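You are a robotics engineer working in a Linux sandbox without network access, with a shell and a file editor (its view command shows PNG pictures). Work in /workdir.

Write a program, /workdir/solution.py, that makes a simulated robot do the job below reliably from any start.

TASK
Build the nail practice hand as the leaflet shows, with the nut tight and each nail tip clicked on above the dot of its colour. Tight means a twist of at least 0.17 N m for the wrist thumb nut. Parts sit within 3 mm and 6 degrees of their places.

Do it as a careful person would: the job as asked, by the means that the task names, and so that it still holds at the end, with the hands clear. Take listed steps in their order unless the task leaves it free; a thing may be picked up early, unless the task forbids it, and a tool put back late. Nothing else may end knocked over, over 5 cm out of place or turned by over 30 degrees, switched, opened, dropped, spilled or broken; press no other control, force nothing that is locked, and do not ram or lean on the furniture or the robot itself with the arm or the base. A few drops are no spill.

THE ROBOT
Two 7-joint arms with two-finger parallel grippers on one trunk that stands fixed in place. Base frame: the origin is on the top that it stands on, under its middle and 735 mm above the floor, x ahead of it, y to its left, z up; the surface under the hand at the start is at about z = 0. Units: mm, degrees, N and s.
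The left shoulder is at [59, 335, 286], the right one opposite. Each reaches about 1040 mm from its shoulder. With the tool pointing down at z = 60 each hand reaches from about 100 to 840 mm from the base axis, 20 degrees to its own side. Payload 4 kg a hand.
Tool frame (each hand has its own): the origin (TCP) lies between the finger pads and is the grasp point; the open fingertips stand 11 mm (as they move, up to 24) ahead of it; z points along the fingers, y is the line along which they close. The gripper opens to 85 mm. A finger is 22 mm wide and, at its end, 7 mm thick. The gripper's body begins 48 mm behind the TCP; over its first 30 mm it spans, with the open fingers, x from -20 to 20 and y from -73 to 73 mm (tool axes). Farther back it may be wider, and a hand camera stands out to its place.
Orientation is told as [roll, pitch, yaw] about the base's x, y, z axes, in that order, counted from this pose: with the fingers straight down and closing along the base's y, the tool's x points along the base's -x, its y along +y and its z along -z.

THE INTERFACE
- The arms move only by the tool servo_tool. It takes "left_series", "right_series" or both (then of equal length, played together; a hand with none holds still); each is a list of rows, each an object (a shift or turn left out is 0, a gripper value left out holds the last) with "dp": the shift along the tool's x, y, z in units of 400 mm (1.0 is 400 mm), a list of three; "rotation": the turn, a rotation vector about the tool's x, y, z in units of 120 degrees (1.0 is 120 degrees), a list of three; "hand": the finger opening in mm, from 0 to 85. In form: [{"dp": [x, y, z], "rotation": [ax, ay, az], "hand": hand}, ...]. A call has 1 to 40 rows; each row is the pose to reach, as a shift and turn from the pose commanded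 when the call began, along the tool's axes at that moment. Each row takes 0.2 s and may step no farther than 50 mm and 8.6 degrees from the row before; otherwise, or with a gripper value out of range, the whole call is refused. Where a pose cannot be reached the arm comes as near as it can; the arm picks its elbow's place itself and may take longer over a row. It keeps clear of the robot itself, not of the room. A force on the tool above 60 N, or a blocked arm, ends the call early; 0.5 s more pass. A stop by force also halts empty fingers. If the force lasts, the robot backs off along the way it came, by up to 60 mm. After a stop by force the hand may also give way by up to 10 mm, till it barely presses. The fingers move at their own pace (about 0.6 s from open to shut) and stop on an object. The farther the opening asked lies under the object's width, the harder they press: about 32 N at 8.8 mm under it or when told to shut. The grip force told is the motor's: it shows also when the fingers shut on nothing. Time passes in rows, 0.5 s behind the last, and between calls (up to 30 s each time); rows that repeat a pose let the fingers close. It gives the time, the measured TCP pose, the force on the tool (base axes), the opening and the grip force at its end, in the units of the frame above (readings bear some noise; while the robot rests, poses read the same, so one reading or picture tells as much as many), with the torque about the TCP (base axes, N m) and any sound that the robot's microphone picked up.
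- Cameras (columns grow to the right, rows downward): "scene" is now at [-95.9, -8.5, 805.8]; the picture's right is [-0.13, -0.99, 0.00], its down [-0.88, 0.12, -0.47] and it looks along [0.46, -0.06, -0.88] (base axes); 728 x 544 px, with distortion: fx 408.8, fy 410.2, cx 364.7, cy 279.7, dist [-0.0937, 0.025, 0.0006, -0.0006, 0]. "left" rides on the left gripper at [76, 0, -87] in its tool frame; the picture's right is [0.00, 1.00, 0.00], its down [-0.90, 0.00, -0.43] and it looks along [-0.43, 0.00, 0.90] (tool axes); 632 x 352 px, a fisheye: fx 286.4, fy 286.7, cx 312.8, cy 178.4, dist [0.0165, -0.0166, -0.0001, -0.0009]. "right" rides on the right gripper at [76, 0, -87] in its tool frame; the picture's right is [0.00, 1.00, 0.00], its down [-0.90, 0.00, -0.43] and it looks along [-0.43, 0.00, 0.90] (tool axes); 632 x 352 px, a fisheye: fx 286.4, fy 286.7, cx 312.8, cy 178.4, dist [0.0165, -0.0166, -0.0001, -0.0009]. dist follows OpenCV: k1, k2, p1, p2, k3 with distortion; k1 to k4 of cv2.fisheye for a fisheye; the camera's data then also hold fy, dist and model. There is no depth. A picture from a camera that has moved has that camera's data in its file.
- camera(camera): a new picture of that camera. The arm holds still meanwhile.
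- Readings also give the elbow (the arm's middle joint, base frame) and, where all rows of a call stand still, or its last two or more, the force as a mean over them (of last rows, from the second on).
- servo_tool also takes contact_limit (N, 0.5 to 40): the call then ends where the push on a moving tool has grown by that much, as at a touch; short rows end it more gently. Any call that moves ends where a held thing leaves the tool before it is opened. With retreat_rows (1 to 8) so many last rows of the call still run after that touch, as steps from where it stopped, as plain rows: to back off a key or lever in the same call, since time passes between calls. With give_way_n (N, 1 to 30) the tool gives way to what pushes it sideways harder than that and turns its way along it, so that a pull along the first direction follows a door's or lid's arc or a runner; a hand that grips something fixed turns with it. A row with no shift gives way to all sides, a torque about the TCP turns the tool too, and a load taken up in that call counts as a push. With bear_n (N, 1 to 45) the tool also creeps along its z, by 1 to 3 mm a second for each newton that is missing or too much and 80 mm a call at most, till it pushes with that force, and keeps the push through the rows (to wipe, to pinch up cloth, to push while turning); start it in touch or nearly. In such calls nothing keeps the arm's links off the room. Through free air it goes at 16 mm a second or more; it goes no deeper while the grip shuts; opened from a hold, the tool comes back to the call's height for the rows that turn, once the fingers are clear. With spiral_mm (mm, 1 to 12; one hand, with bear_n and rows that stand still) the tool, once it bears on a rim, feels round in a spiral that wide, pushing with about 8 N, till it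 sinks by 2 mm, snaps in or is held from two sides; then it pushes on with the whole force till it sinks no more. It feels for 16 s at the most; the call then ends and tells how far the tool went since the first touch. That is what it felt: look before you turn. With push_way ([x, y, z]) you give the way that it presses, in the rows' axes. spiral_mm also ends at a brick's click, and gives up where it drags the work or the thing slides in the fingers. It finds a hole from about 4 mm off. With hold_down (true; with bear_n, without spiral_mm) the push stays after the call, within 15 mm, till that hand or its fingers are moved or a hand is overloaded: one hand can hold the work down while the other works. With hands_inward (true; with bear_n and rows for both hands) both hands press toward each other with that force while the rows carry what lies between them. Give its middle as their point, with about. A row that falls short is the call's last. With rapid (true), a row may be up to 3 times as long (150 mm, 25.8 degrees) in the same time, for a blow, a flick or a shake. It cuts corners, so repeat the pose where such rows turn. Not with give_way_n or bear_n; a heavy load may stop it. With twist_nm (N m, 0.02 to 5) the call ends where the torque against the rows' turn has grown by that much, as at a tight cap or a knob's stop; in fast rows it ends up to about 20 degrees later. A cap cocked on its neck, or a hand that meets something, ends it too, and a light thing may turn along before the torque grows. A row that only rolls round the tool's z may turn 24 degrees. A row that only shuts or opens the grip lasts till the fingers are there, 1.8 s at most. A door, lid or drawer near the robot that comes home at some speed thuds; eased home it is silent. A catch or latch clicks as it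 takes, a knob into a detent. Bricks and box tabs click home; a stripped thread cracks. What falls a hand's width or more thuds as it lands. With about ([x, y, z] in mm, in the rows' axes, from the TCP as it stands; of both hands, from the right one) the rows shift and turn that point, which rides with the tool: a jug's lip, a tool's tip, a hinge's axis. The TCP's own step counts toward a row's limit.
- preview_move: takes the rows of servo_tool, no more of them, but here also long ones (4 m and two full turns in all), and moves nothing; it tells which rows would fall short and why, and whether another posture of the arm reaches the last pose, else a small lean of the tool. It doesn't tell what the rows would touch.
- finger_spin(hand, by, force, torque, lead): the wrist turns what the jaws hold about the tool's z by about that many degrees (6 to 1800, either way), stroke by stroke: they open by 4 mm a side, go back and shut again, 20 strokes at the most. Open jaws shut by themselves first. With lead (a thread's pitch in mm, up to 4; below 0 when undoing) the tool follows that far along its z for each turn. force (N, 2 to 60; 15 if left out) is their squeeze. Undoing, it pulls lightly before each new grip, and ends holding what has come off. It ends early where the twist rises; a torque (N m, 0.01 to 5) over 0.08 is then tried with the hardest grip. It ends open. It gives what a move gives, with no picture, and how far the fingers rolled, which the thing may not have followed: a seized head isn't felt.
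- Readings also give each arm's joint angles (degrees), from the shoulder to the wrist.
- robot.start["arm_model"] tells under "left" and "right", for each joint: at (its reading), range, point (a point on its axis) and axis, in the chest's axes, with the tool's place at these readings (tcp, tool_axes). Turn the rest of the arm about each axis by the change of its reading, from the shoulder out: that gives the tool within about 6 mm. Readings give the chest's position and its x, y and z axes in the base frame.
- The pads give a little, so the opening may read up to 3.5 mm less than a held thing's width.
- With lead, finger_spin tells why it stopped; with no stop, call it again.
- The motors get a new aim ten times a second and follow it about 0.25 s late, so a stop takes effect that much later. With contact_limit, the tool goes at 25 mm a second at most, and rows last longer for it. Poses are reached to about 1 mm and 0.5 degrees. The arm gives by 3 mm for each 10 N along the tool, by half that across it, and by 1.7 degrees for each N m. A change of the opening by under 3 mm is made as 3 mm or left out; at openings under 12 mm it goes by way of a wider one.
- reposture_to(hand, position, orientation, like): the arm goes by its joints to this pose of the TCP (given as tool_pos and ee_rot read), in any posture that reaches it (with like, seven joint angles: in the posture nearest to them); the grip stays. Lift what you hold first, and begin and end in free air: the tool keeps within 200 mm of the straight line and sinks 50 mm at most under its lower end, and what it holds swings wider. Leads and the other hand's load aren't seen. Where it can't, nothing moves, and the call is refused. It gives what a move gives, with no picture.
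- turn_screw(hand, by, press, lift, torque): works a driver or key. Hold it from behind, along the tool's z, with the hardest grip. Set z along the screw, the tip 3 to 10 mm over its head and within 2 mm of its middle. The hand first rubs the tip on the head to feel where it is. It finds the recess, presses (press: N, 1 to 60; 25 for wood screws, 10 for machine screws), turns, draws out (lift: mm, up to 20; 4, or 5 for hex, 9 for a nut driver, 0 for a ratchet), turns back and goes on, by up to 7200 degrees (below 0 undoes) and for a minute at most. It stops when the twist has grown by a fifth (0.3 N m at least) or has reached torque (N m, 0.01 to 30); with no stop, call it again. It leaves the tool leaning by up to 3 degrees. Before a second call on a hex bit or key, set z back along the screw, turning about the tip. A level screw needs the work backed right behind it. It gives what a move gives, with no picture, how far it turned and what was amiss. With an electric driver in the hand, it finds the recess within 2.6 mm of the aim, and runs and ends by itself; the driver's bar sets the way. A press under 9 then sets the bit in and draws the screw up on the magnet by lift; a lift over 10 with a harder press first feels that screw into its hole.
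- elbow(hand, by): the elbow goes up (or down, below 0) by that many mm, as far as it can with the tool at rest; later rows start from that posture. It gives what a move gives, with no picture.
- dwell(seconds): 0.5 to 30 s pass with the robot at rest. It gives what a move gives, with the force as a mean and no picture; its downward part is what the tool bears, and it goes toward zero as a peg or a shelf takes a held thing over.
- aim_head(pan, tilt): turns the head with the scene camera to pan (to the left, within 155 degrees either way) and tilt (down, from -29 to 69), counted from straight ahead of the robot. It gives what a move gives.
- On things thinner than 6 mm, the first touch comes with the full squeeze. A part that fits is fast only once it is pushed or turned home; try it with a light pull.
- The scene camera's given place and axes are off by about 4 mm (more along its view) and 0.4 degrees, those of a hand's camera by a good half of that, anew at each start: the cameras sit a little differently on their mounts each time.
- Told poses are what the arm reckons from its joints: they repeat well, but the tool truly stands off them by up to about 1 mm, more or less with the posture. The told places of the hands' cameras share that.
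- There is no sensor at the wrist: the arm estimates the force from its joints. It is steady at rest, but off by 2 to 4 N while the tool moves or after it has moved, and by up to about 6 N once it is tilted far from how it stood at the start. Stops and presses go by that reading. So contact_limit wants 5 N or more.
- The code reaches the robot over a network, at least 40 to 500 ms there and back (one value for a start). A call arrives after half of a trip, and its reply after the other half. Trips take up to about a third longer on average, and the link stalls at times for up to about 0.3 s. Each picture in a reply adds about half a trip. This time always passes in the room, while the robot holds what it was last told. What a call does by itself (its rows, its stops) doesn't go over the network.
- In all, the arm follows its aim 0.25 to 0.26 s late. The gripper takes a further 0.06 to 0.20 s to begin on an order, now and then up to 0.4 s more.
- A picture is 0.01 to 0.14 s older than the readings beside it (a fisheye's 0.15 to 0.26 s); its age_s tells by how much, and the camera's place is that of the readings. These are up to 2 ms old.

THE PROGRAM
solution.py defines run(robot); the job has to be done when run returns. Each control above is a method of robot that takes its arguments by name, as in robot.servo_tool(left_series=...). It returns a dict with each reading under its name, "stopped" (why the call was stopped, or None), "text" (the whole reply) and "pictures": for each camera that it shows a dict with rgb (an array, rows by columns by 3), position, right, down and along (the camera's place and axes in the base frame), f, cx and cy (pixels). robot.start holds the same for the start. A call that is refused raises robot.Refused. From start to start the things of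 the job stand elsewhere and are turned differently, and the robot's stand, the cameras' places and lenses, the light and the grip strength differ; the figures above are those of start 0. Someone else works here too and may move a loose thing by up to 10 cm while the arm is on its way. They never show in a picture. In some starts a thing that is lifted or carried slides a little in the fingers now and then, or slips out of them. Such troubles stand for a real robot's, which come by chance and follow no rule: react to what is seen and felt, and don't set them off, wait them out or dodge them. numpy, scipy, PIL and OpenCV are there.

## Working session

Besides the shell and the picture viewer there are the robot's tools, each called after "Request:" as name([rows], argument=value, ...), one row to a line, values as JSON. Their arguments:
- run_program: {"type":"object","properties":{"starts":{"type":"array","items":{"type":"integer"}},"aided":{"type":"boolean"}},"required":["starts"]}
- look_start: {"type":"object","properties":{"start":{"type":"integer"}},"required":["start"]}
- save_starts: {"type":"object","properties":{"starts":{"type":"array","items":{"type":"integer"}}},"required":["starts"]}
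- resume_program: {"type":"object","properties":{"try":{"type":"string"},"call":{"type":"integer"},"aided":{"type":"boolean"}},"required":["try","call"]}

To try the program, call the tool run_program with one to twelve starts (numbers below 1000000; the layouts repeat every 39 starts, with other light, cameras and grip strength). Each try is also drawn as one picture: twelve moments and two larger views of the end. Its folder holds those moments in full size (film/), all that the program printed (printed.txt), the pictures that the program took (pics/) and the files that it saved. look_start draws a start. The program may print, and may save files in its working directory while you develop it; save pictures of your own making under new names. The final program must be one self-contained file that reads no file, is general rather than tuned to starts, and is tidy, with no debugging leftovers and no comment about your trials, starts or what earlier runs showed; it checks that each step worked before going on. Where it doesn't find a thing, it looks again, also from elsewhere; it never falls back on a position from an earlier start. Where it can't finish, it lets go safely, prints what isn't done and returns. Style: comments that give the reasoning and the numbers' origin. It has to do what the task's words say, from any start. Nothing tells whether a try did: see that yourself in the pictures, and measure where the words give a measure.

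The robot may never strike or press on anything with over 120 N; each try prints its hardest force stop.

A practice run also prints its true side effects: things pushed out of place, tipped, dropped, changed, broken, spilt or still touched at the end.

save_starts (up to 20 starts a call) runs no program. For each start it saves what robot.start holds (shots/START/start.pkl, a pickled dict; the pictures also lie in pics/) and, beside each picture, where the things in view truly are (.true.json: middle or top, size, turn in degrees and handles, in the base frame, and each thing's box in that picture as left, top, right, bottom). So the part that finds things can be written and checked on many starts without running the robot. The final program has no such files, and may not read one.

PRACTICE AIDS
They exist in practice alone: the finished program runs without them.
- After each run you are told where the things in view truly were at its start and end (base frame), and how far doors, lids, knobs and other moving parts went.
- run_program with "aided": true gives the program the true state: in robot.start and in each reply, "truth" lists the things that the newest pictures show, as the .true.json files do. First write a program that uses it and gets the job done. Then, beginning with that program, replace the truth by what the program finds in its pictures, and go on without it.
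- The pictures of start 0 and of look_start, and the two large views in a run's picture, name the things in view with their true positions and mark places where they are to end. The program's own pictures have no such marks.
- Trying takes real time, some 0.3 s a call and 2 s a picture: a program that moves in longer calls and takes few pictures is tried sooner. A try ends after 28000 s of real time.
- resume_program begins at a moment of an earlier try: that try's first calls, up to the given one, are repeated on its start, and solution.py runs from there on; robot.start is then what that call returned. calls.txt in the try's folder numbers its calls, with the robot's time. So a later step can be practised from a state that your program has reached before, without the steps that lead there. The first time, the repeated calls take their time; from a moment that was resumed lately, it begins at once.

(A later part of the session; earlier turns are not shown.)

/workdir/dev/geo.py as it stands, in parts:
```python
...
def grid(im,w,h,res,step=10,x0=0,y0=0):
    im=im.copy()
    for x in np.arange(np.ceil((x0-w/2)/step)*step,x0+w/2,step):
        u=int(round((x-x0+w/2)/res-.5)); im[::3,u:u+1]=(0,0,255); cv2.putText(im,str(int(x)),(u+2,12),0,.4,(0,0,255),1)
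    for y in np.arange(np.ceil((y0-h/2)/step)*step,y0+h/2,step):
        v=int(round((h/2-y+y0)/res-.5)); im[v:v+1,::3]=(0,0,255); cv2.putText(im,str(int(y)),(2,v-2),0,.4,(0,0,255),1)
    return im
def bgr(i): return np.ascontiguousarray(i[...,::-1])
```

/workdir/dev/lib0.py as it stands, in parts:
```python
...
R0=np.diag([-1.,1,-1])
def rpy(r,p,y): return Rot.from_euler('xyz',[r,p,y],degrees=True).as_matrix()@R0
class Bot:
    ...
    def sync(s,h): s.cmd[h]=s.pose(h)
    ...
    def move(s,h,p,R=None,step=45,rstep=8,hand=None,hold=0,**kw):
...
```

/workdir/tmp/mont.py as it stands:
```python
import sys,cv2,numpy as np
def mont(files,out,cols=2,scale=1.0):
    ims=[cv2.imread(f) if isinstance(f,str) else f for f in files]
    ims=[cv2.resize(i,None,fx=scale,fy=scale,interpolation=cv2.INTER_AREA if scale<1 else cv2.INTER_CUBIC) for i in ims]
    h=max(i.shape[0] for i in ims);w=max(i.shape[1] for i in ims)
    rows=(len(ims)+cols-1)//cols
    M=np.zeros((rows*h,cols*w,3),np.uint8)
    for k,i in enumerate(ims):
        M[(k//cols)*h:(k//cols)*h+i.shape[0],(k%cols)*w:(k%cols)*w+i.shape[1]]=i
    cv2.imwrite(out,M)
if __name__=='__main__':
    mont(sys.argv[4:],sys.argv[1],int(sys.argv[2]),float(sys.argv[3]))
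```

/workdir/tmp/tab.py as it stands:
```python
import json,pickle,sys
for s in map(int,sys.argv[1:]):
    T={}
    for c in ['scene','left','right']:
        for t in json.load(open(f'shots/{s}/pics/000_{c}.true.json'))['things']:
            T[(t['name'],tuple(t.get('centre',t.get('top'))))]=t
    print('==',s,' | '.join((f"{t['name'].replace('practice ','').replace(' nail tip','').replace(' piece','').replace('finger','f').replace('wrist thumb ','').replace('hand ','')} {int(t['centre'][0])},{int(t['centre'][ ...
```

View /workdir/tmp/m1.png

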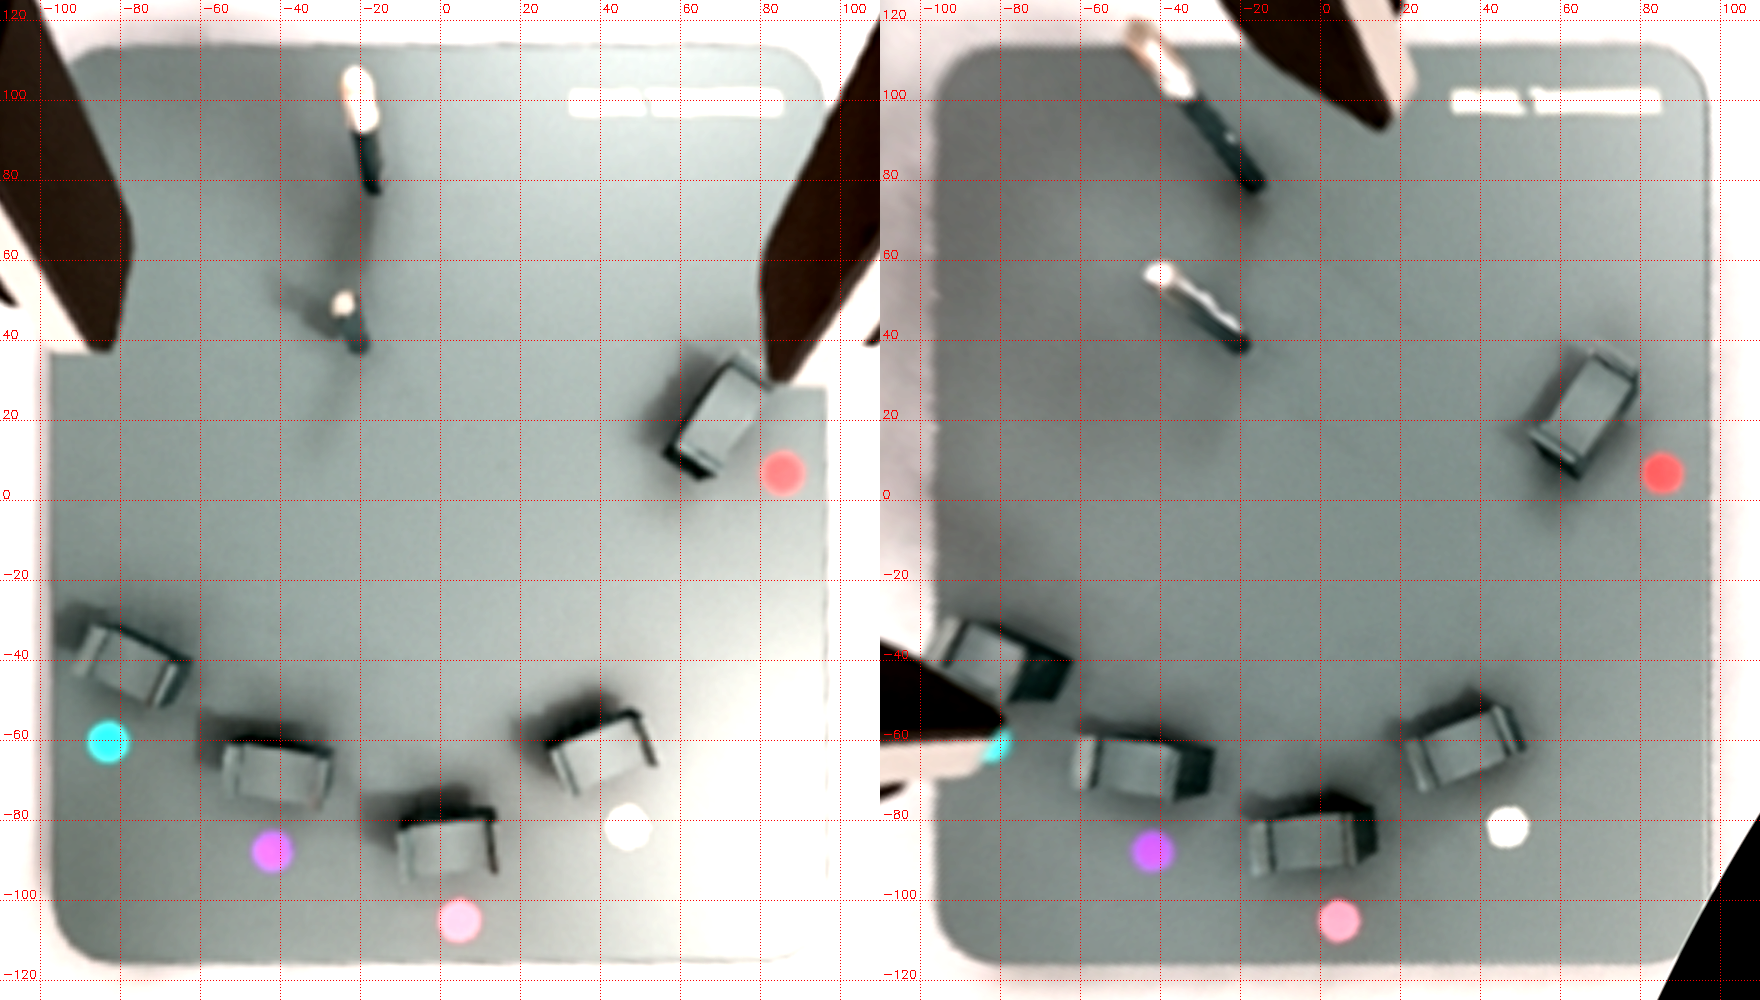

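View /workdir/tmp/m2.png

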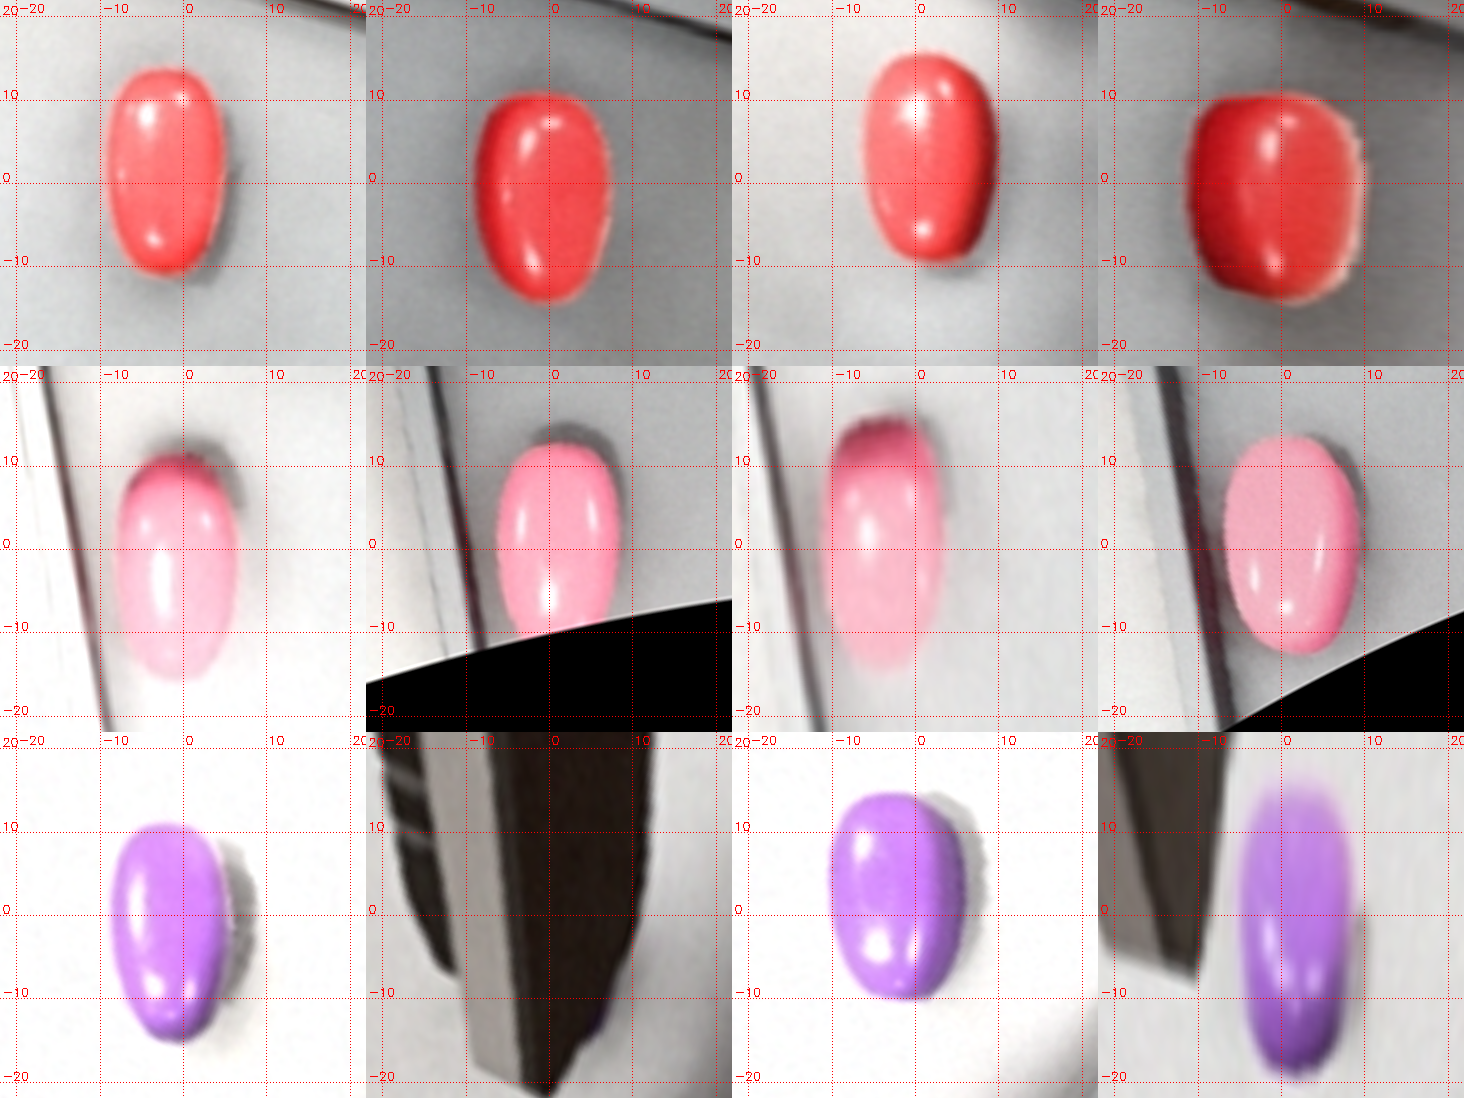

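```bash
cd /workdir
cat > dev/kin.py <<'E'
import numpy as np,pickle
from scipy.spatial.transform import Rotation as Rot
np.set_printoptions(precision=3,suppress=True,linewidth=160)
for s in (0,1,5):
  st=pickle.load(open(f'shots/{s}/start.pkl','rb'))
  for h in('left','right'):
    m=st['arm_model'][h]; P=np.array(m['point']);A=np.array(m['axis']);t=np.array(m['tcp']);T=np.array(m['tool_axes']).T
    for i in range(7):
        R=Rot.from_rotvec(A[i]*-m['at'][i],degrees=True).as_matrix();o=P[i].copy()
        P[i:]=(P[i:]-o)@R.T+o;A[i:]=A[i:]@R.T;t=R@(t-o)+o;T=R@T
    if s==0: print(h);print(np.c_[P,A])
    print(t,T.ravel())
E
python3 dev/kin.py
```

```text
left
[[  60.     330.    -128.3      0.       0.      -1.   ]
 [  59.959  335.36    -0.      -0.       1.      -0.   ]
 [  60.017  341.748  210.42    -0.      -0.       1.   ]
 [  60.013  335.312  420.832   -0.       1.       0.   ]
 [  60.008  328.946  629.179   -0.      -0.       1.   ]
 [  60.026  328.75   735.158   -0.       1.       0.   ]
 [  60.025  328.578  902.558   -0.      -0.       1.   ]]
[  60.025  328.62  1044.658] [-1.  0. -0. -0. -1. -0. -0. -0.  1.]
right
[[  60.    -330.    -128.3      0.       0.       1.   ]
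 [  59.965 -335.408    0.       0.       1.      -0.   ]
 [  59.962 -341.714  210.418    0.      -0.      -1.   ]
 [  59.966 -335.345  420.819   -0.       1.      -0.   ]
 [  59.954 -328.981  629.219    0.       0.      -1.   ]
 [  59.901 -328.848  735.209   -0.       1.       0.   ]
 [  59.926 -328.616  902.709    0.       0.      -1.   ]]
[  59.917 -328.584 1044.709] [-1.  0. -0. -0. -1. -0. -0. -0.  1.]
[  59.783  328.719 1044.6  ] [-1. -0.  0.  0. -1.  0.  0.  0.  1.]
[  59.849 -328.698 1044.714] [-1. -0. -0.  0. -1. -0. -0. -0.  1.]
[  60.091  328.579 1044.581] [-1.  0.  0. -0. -1.  0.  0.  0.  1.]
[  59.892 -328.633 1044.702] [-1. -0. -0.  0. -1.  0. -0.  0.  1.]
```

```bash
cd /workdir; cat > dev/lib1.py <<'E'
def rz(a):
    a=np.radians(a);c,s=np.cos(a),np.sin(a);return np.array([[c,-s,0],[s,c,0],[0,0,1.]])
def ry(a):
    a=np.radians(a);c,s=np.cos(a),np.sin(a);return np.array([[c,0,s],[0,1.,0],[-s,0,c]])
def wrap(a): return (a+180)%360-180
def ik(h,p,R,sw):
    s=1 if h=='left' else -1
    S=np.array([60,330*s,285.7]);W=np.array(p)-309.5*R[:,2];v=W-S;d=np.linalg.norm(v)
    if d>732 or d<246: return None
    n=v/d;a=(420.8**2-314.3**2+d*d)/(2*d);r=np.sqrt(420.8**2-a*a)
    up=np.array([0,0,1.])-n[2]*n;up/=np.linalg.norm(up);side=np.cross(up,n)*s
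    E=S+a*n+r*(np.cos(np.radians(sw))*up+np.sin(np.radians(sw))*side)
    M=np.eye(3);q=[]
    for k,u in enumerate((E-S,W-E,R[:,2])):
        u=M.T@u;az=np.degrees(np.arctan2(u[1],u[0]));po=np.degrees(np.arctan2(np.hypot(u[0],u[1]),u[2]))
        if k==2 and abs(az)>90 and po<40: az=wrap(az+180);po=-po
        M=M@rz(az)@ry(po);q+=[az*s*(-1 if k==0 else 1),po]
    u=-M.T@R[:,0];q.append(s*np.degrees(np.arctan2(u[1],u[0])))
    return np.array(q)
LIM=np.array([175,126,175,145,175,117,175])
def best(h,p,R):
    c=[(abs(sw-15)+max(0,abs(q[6])-150)*3,q) for sw in range(-30,70,5) for q in [ik(h,p,R,sw)] if q is not None and (np.abs(q)<LIM-2).all()]
    return min(c,key=lambda t:t[0])[1] if c else None
def torpy(R): return list(Rot.from_matrix(R@R0).as_euler('xyz',degrees=True))
def go(b,h,p,R):
    q=best(h,p,R)
    t=b.last['t']
    try:
        b.last=b.r.reposture_to(hand=h,position=list(map(float,p)),orientation=torpy(R),**({'like':list(q)} if q is not None else {}))
        b.sync(h); print('go',h,np.round(p),None if q is None else q.round(),b.last[h+'_joint angles'],b.last[h+'_tool_pos'],b.last[h+'_ee_rot'],round(b.last['t']-t,1),b.last['stopped'])
        b.cmd[h]=(np.array(p,float),R)
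    except b.r.Refused as e: print('refused',h,p,q,e)
E
cat > dev/m3.py <<'E'
def run(robot):
    b=Bot(robot); log=[]
    def pic(h,tag):
        P=b.pic(h); log.append((h,tag,{k:v for k,v in b.last.items() if k not in('text','pictures')},P))
    CO=np.array([76,0,-87.])
    # leaflet close
    for c in ((500,150,150),(500,245,150),(500,340,150),(570,340,260),(570,245,260)):
        R=rpy(0,-25,0); p=np.array(c)-R@CO
        if c[2]==150 and c[1]==150: go(b,'left',p+[-40,0,60],R)
        b.move('left',p+[-22,0,12],R,hold=2); pic('left','leaf')
    b.move('left',[400,300,300],rpy(0,0,0))
    go(b,'left',[210,560,380],rpy(0,0,60))
    print(b.last['text'])
    # mast
    go(b,'right',[250,-100,200],rpy(0,0,120))
    R=rpy(0,-50,170); b.move('right',[220,-30,200],R,hold=2); pic('right','mast')
    R=rpy(0,-30,120); b.move('right',[200,-120,160],R,hold=2); pic('right','mast')
    go(b,'right',[400,-300,120],rpy(0,0,0))
    # fingertip reach
    for w in (85,60,40,25,15,0):
        b.move('right',[400,-310,35],rpy(0,0,0),hand=w,hold=4); pic('right',f'w{w}')
        f0=b.last['right_contact_force']
        r=b.move('right',[400,-310,5],step=2,contact_limit=6)
        print(w,r['right_opening'],f0,r['right_tool_pos'],r['right_contact_force'])
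        r=b.last=robot.dwell(seconds=.5); print('   ',r['right_tool_pos'],r['right_contact_force'])
    print(b.last['text'])
    b.move('right',[400,-310,150])
    for yaw in (0,90,180,270):
        go(b,'right',[294,-15,150],rpy(0,0,yaw))
    R=rpy(0,0,16)
    go(b,'right',[294,-15,100],R)
    b.move('right',[294,-15,60],hand=28,hold=3); pic('right','pre')
    b.move('right',[294,-15,29.5],step=10,hold=2); pic('right','pre2')
    b.move('right',[294,-15,29.5],hand=5,hold=5); pic('right','grip'); print(b.last['text'])
    b.move('right',[294,-15,80],hold=2); pic('right','lift')
    b.move('right',[400,-15,300],rpy(0,0,0))
    b.move('right',[400,0,330],rpy(70,0,0),hold=2)
    scene=b.pic('scene');log.append(('scene','',{},scene))
    # left looks at it
    tgt=np.array([400,19,323.])
    R=rpy(0,0,0)
    R=Rot.from_euler('x',-90,degrees=True).as_matrix()@rpy(0,25,0)
    go(b,'left',[400,300,330],R)
    for d in (150,125):
        b.move('left',tgt+[0,d,0]-R@CO,R,hold=2);pic('left','under')
    pickle.dump(log,open('log.pkl','wb'))
E
cat dev/lib0.py dev/lib1.py dev/m3.py > solution.py; python3 -c "
exec(open('solution.py').read())
print(ik('left',[489.1,236.5,241.5],rpy(0,0,0),20),ik('right',[443.1,-121.3,301.2],rpy(0,0,0),25))
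print(rpy(70,0,0)[:,2]); R=Rot.from_euler('x',-90,degrees=True).as_matrix()@rpy(0,25,0);print(R@[-.43,0,.9], np.array([400,19,323.])+[0,125,0]-R@[76,0,-87],R[:,2])"
```

```text
[-16.56874773  25.69358623 -42.4716549   92.73114469  18.30634894
  68.75403699 150.21276218] [ -6.74135006  24.90373744 -53.59406965  85.6443507   20.15484542
  79.61197356 132.06679864]
[ 0.          0.93969262 -0.34202014]
[ 9.35591286e-03 -9.97402861e-01 -2.21467924e-16] [432.11160304  33.03223464 323.        ] [-4.22618262e-01 -9.06307787e-01 -2.01240755e-16]
```

```bash
cd /workdir; sed -i 's/for d in (150,125)/for d in (170,135)/' dev/m3.py; cat dev/lib0.py dev/lib1.py dev/m3.py > solution.py
```

```text
(no output)
```

Request:
run_program(starts=[1])

```text
start 1: the program ran to its end; ended at 153 s after 65 calls; force stops 0; side effects: none; picture: runs/006_start1/film.png
truly, at the start (base frame, mm): practice hand rest middle [335.0, 223.0, 31.0], turned -87.0 degrees; palm piece middle [419.0, 439.0, 16.0], turned -93.0 degrees; practice thumb middle [402.0, -134.0, 12.0], turned -90.0 degrees; practice finger middle [411.0, 13.0, 12.0], turned -90.0 degrees; practice long finger middle [418.0, -85.0, 12.0], turned -90.0 degrees; practice finger middle [390.0, -197.0, 12.0], turned -72.0 degrees; practice little finger middle [404.0, -36.0, 12.0], turned -90.0 degrees; hand back piece middle [425.0, 569.0, 10.0], turned -93.0 degrees; red nail tip middle [294.0, -15.0, 8.0], turned 106.0 degrees; white nail tip middle [247.0, -231.0, 4.0], turned 59.0 degrees; pink nail tip middle [281.0, -85.0, 8.0], turned -10.0 degrees; purple nail tip middle [232.0, 34.0, 4.0], turned 27.0 degrees; teal nail tip middle [310.0, -258.0, 4.0], turned 178.0 degrees; wrist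 thumb nut middle [318.0, 626.0, 11.0], turned 116.0 degrees; practice hand leaflet middle [652.0, 290.0, 133.0], turned -91.0 degrees; finger parts tray middle [385.0, -85.0, 5.0], turned -90.0 degrees
truly, at the end (base frame, mm): practice hand rest middle [335.0, 223.0, 31.0], turned -87.0 degrees; palm piece middle [419.0, 439.0, 16.0], turned -93.0 degrees; practice thumb middle [402.0, -134.0, 12.0], turned -90.0 degrees; practice finger middle [411.0, 13.0, 12.0], turned -90.0 degrees; practice long finger middle [418.0, -85.0, 12.0], turned -90.0 degrees; practice finger middle [390.0, -197.0, 12.0], turned -72.0 degrees; practice little finger middle [404.0, -36.0, 12.0], turned -90.0 degrees; hand back piece middle [425.0, 569.0, 10.0], turned -93.0 degrees; red nail tip middle [324.0, -80.0, 8.0], turned 93.0 degrees; white nail tip middle [247.0, -231.0, 4.0], turned 59.0 degrees; pink nail tip middle [281.0, -85.0, 8.0], turned -10.0 degrees; purple nail tip middle [232.0, 34.0, 4.0], turned 27.0 degrees; teal nail tip middle [310.0, -258.0, 4.0], turned 178.0 degrees; wrist thumb nut middle [318.0, 626.0, 11.0], turned 116.0 degrees; finger parts tray middle [385.0, -85.0, 5.0], turned -90.0 degrees; practice hand leaflet middle [652.0, 290.0, 133.0], turned -91.0 degrees
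truly, parts that move: card reader enter key slides from 0 (shut) to 2 (open) mm: -0 at the start, -0 to -0 on the way, -0 at the end; card reader cancel key slides from 0 (shut) to 2 (open) mm: -0 at the start, -0 to -0 on the way, -0 at the end
_contact_force: [0.7, 0.3, 0.1]
left_mean force: [0.82, 0.31, 0.1]
left_ft_torque: [0.12, -0.05, 0.02]
left_opening: 85.2
left_gripper_force: 0.0
left_joint angles: [-141.9, 21.8, -111.7, 96.7, 20.2, 91.5, 149.3]
left_elbow: [-66.9, 411.9, 679.1]
right_tool_pos: [400.3, -310.8, 23.7]
right_ee_rot: [-0.3, -0.3, 0.0]
right_contact_force: [-0.3, -1.5, 2.5]
right_mean force: [-0.22, -1.46, 2.6]
right_ft_torque: [0.26, 0.12, 0.13]
right_opening: 0.0
right_gripper_force: 21.4
right_joint angles: [-18.5, 39.3, -30.1, 126.0, 47.3, 26.1, 130.1]
right_elbow: [308.1, -419.9, 612.8]
chest position: [-0.0, -0.2, 285.8]
chest axes: [[1.0, 0.0, 0.0], [0.0, 1.0, 0.0], [0.0, 0.0, 1.0]]
head pan, tilt: [10.2, 64.1]
go right [294 -15 150] [ 29.  26. -33. 110.  18.  49. 108.] [28.9, 27.1, -33.8, 109.3, 19.8, 49.5, 107.1] [294.3, -14.6, 149.7] [-0.2, -0.2, 0.0] 3.7 None
go right [294 -15 150] [  45.   23.  -12.  110.    6.   47. -150.] [46.1, 23.3, -9.6, 109.9, 5.2, 47.4, -148.4] [293.9, -15.1, 150.0] [0.0, 0.2, 90.1] 13.7 None
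go right [294 -15 150] [ 29.  26. -33. 110.  18.  49. -72.] [30.7, 26.3, -30.9, 109.5, 17.7, 49.0, -71.0] [293.8, -15.5, 149.7] [0.2, 0.0, 179.8] 4.7 None
go right [294 -15 150] [ 29.  26. -33. 110.  18.  49.  18.] [28.7, 26.9, -33.7, 109.4, 19.3, 49.4, 17.6] [294.1, -14.9, 149.9] [0.0, 0.0, -90.1] 5.3 None
go right [294 -15 100] [ 33.  31. -29. 114.  22.  41. 121.] [31.6, 32.0, -30.2, 112.9, 23.6, 41.2, 119.8] [294.1, -14.9, 100.2] [0.1, 0.1, 15.9] 6.0 None
t: 127.8
left_tool_pos: [210.3, 559.9, 379.9]
left_ee_rot: [0.0, 0.0, 60.0]
left_contact_force: [1.0, 0.2, 0.0]
left_mean force: [0.89, 0.27, 0.02]
left_ft_torque: [0.13, -0.03, 0.0]
left_opening: 85.2
left_gripper_force: 0.0
left_joint angles: [-141.8, 21.8, -111.7, 96.7, 20.2, 91.5, 149.2]
left_elbow: [-66.9, 411.9, 679.1]
right_tool_pos: [293.9, -15.4, 29.4]
right_ee_rot: [0.1, 0.1, 15.9]
right_contact_force: [0.9, -1.0, 1.0]
right_mean force: [1.11, -1.01, 1.06]
right_ft_torque: [0.26, 0.27, 0.12]
right_opening: 6.0
right_gripper_force: 0.1
right_joint angles: [36.5, 40.0, -23.6, 116.2, 30.8, 29.9, 113.5]
right_elbow: [279.0, -175.1, 610.0]
right joints allow a turn about the tool's z of: [360.0, -100.0]
chest position: [-0.0, -0.2, 285.8]
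chest axes: [[1.0, 0.0, 0.0], [0.0, 1.0, 0.0], [0.0, 0.0, 1.0]]
head pan, tilt: [10.2, 64.1]
go left [400 300 330] [ -39.   51.  -19.   88.  -41.  115. -129.] [-39.5, 51.3, -19.4, 87.5, -41.1, 114.7, -128.9] [399.9, 299.6, 330.6] [-90.0, 0.1, -24.8] 15.1 None
```

```bash
cd /workdir; grep -A1 -E '^(85|60|40|25|15|0) ' runs/006_start1/printed.txt; grep -E '^(go|STOP|ref)' runs/006_start1/printed.txt | head -14; python3 -c "
import sys;sys.path.insert(0,'dev')
from geo import *
L=pickle.load(open('runs/006_start1/log.pkl','rb'))
print([(i,l[1]) for i,l in enumerate(L)])
mont([bgr(L[i][3]['rgb']) for i in (5,6,12,13,14,15)],'tmp/m1.png',3,1)
mont([bgr(L[i][3]['rgb'][::-1,::-1][100:352,130:500]) for i in (0,1)],'tmp/m2.png',2,2.6)
"
```

```text
85 85.2 [0.3, -0.6, 1.6] [400.2, -310.3, 10.4] [0.2, -0.9, 0.6]
    [400.2, -310.3, 10.4] [0.0, -1.1, 0.4]
--
60 60.5 [-0.1, -0.4, 1.3] [399.8, -309.4, 18.4] [-0.6, 2.0, 1.3]
    [399.8, -309.5, 18.4] [-0.7, 2.4, 1.0]
--
40 40.5 [1.4, 0.5, 0.6] [400.1, -310.6, 22.2] [0.3, 1.4, 2.1]
    [400.1, -310.5, 22.2] [-0.2, 1.8, 1.7]
--
25 25.2 [-0.1, 0.2, 1.1] [399.8, -309.8, 23.4] [-0.9, 0.1, 2.3]
    [399.9, -309.9, 23.4] [-0.7, 0.0, 2.0]
--
15 15.2 [0.3, 0.6, 1.5] [400.0, -309.6, 23.8] [0.3, 0.4, 2.0]
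    [400.1, -309.7, 23.8] [0.5, 0.4, 1.6]
--
0 0.0 [0.6, -1.8, -0.2] [400.4, -310.7, 23.7] [-0.3, -1.4, 2.9]
    [400.3, -310.8, 23.7] [-0.3, -1.5, 2.5]
go left [566. 150. 163.] [  5.  29. -30. 107.  51.  34. 112.] [4.8, 30.4, -29.5, 106.0, 50.5, 34.3, 112.4] [566.0, 149.9, 162.8] [0.1, -24.7, -0.1] 2.9 None
go left [210 560 380] [-151.   19. -118.   98.   16.   91.  152.] [-142.0, 21.8, -111.7, 96.8, 20.1, 91.4, 149.3] [210.1, 560.0, 379.9] [-0.1, 0.0, 60.0] 5.1 None
go right [ 250 -100  200] [  -4.   13.  -64.  121.   15.   54. -128.] [-2.5, 16.0, -63.3, 119.8, 17.8, 54.2, -130.3] [249.9, -99.9, 200.0] [-0.1, 0.0, 120.2] 14.8 None
go right [ 400 -300  120] [-28.  27. -45. 122.  28.  42. 146.] [-29.1, 28.5, -45.4, 120.5, 29.7, 42.7, 144.6] [399.9, -300.1, 119.4] [0.2, 0.1, 0.0] 13.4 None
STOP right stopped in row 15 (right hand): the force on the tool changed by as much as was asked; the commanded pose now lies on the row's line, as far along as the tool got [ 400 -310    5] [ 400.2 -310.3   10.4]
STOP right stopped in row 11 (right hand): the force on the tool changed by as much as was asked; the commanded pose now lies on the row's line, as far along as the tool got [ 400 -310    5] [ 399.8 -309.4   18.4]
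STOP right stopped in row 8 (right hand): the force on the tool changed by as much as was asked; the commanded pose now lies on the row's line, as far along as the tool got [ 400 -310    5] [ 400.1 -310.6   22.2]
STOP right stopped in row 8 (right hand): the force on the tool changed by as much as was asked; the commanded pose now lies on the row's line, as far along as the tool got [ 400 -310    5] [ 399.8 -309.8   23.4]
STOP right stopped in row 8 (right hand): the force on the tool changed by as much as was asked; the commanded pose now lies on the row's line, as far along as the tool got [ 400 -310    5] [ 400.  -309.6   23.8]
STOP right stopped in row 8 (right hand): the force on the tool changed by as much as was asked; the commanded pose now lies on the row's line, as far along as the tool got [ 400 -310    5] [ 400.4 -310.7   23.7]
go right [294 -15 150] [ 29.  26. -33. 110.  18.  49. 108.] [28.9, 27.1, -33.8, 109.3, 19.8, 49.5, 107.1] [294.3, -14.6, 149.7] [-0.2, -0.2, 0.0] 3.7 None
go right [294 -15 150] [  45.   23.  -12.  110.    6.   47. -150.] [46.1, 23.3, -9.6, 109.9, 5.2, 47.4, -148.4] [293.9, -15.1, 150.0] [0.0, 0.2, 90.1] 13.7 None
go right [294 -15 150] [ 29.  26. -33. 110.  18.  49. -72.] [30.7, 26.3, -30.9, 109.5, 17.7, 49.0, -71.0] [293.8, -15.5, 149.7] [0.2, 0.0, 179.8] 4.7 None
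go right [294 -15 150] [ 29.  26. -33. 110.  18.  49.  18.] [28.7, 26.9, -33.7, 109.4, 19.3, 49.4, 17.6] [294.1, -14.9, 149.9] [0.0, 0.0, -90.1] 5.3 None
[(0, 'leaf'), (1, 'leaf'), (2, 'leaf'), (3, 'leaf'), (4, 'leaf'), (5, 'mast'), (6, 'mast'), (7, 'w85'), (8, 'w60'), (9, 'w40'), (10, 'w25'), (11, 'w15'), (12, 'w0'), (13, 'pre'), (14, 'pre2'), (15, 'grip'), (16, 'lift'), (17, ''), (18, 'under'), (19, 'under')]
```

View /workdir/tmp/m1.png

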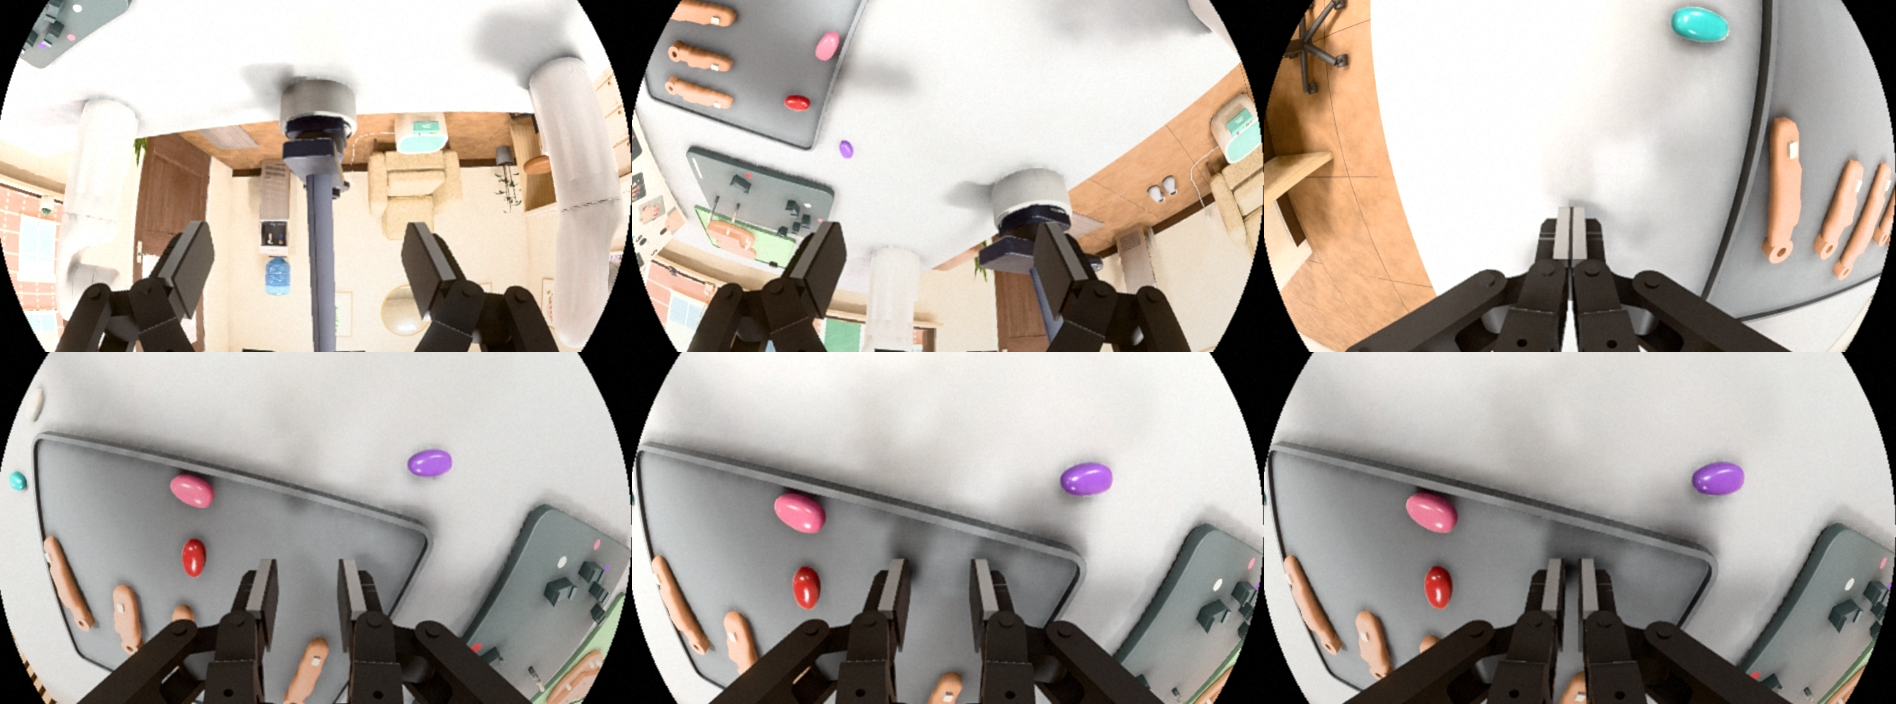

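View /workdir/tmp/m2.png

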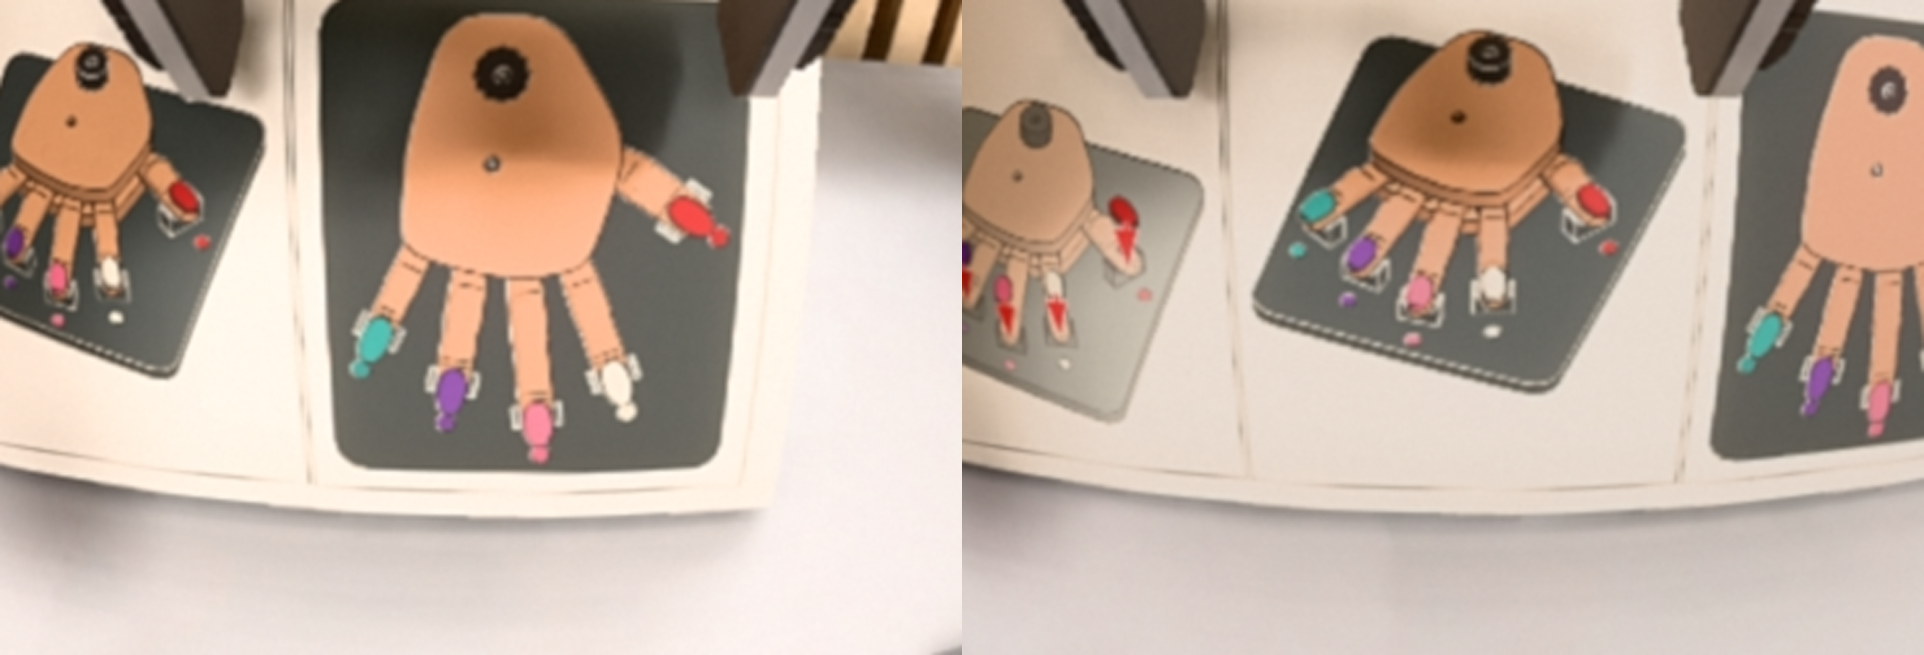

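```bash
cd /workdir
cat > dev/m4.py <<'E'
def run(robot):
    b=Bot(robot); log=[]; T={}
    CO=np.array([76,0,-87.])
    def pic(h,tag):
        r=robot.camera(camera=h); P=r['pictures'][h]; log.append((h,tag,{k:v for k,v in r.items() if k not in('text','pictures')},P))
        for t in r['truth']: T[t['name']]=t
    for t in robot.start['truth']: T[t['name']]=t
    if T['palm piece']['centre'][0]<600:
      for name,w,dy in (('red nail tip',28,0),('practice long finger',30,0),('practice thumb',36,0)):
        for k in range(2):
            t=T[name];c=t['centre'];R=rpy(0,0,wrap(t['yaw']-90) if 'nail' in name else 0)
            if k==0: go(b,'right',[c[0],c[1],100],R)
            b.move('right',[c[0],c[1],60],R,hand=w,hold=3); pic('right','pre')
        b.move('right',[c[0],c[1],29.5],step=10,hold=2); pic('right','pre2')
        b.move('right',[c[0],c[1],29.5],hand=0,hold=5); pic('right','grip'); print(name,b.last['right_opening'],b.last['right_gripper_force'])
        b.move('right',[c[0],c[1],80],hold=2); pic('right','lift')
        b.move('right',[400,-15,300],rpy(0,0,0))
        R2=Rot.from_euler('x',-90,degrees=True).as_matrix()@rpy(0,25,0)
        if 'nail' in name: go(b,'left',[400,300,330],R2)
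        for roll in (80,20):
            Rr=rpy(roll,0,0); tgt=np.array([400,20,323.])
            b.move('right',tgt-20*Rr[:,2],Rr,hold=2)
            b.move('left',tgt+[-15,150 if roll==80 else 190,0]-R2@CO,R2,hold=2);pic('left','under')
            b.move('left',tgt+[0,300,0]-R2@CO,R2)
        b.move('right',[c[0],c[1],100],R); pic('right','back'); b.move('right',[c[0],c[1],30],step=10,hold=1); b.move('right',[c[0],c[1],30],hand=w,hold=3); b.move('right',[c[0],c[1],100])
    else:
      go(b,'right',[300,-335,350],rpy(0,0,0))
      for name,h,dz,v in (('palm piece','left',28,[-15,8,0]),('hand back piece','left',16,[0,30,0])):
        c=np.array(T[name]['centre']); az=np.degrees(np.arctan2(c[1]-330,c[0]-60))
        R=rz(az+180)@rpy(0,50,0)
        print(R[:,2],R[:,0])
        tip=np.array([c[0],c[1],dz])+(np.array([0,-15,0]) if name[0]=='p' else 0)
        p=tip-22.3*R[:,2]+11*R[:,0]
        u=R[:,2]*[1,1,0]
        if name[0]=='p': go(b,h,p+[0,0,130]-u*100,R)
        b.move(h,p+[0,0,50]-u*30,R,hand=40,hold=2);pic(h,'a')
        b.move(h,p+[0,0,8],R,hold=1);pic(h,'a')
        r=b.move(h,p+[0,0,-8],step=2,contact_limit=5);print(r[h+'_tool_pos'],p,r[h+'_contact_force'])
        p=b.cmd[h][0]
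        r=b.move(h,p+[0,0,-1],hold=2);print(r[h+'_tool_pos'],r[h+'_contact_force'])
        for k in range(3):
            p=b.cmd[h][0]
            r=b.move(h,p+np.array(v)/3,step=3,hold=1);pic(h,'d');print(r[h+'_tool_pos'],r[h+'_contact_force'],T[name]['centre'],T[name]['yaw'],T.get('palm parts tray'))
        b.move(h,b.cmd[h][0]+[0,0,60]-u*30)
    pickle.dump(log,open('log.pkl','wb'))
E
cat dev/lib0.py dev/lib1.py dev/m4.py > solution.py
```

```text
(no output)
```

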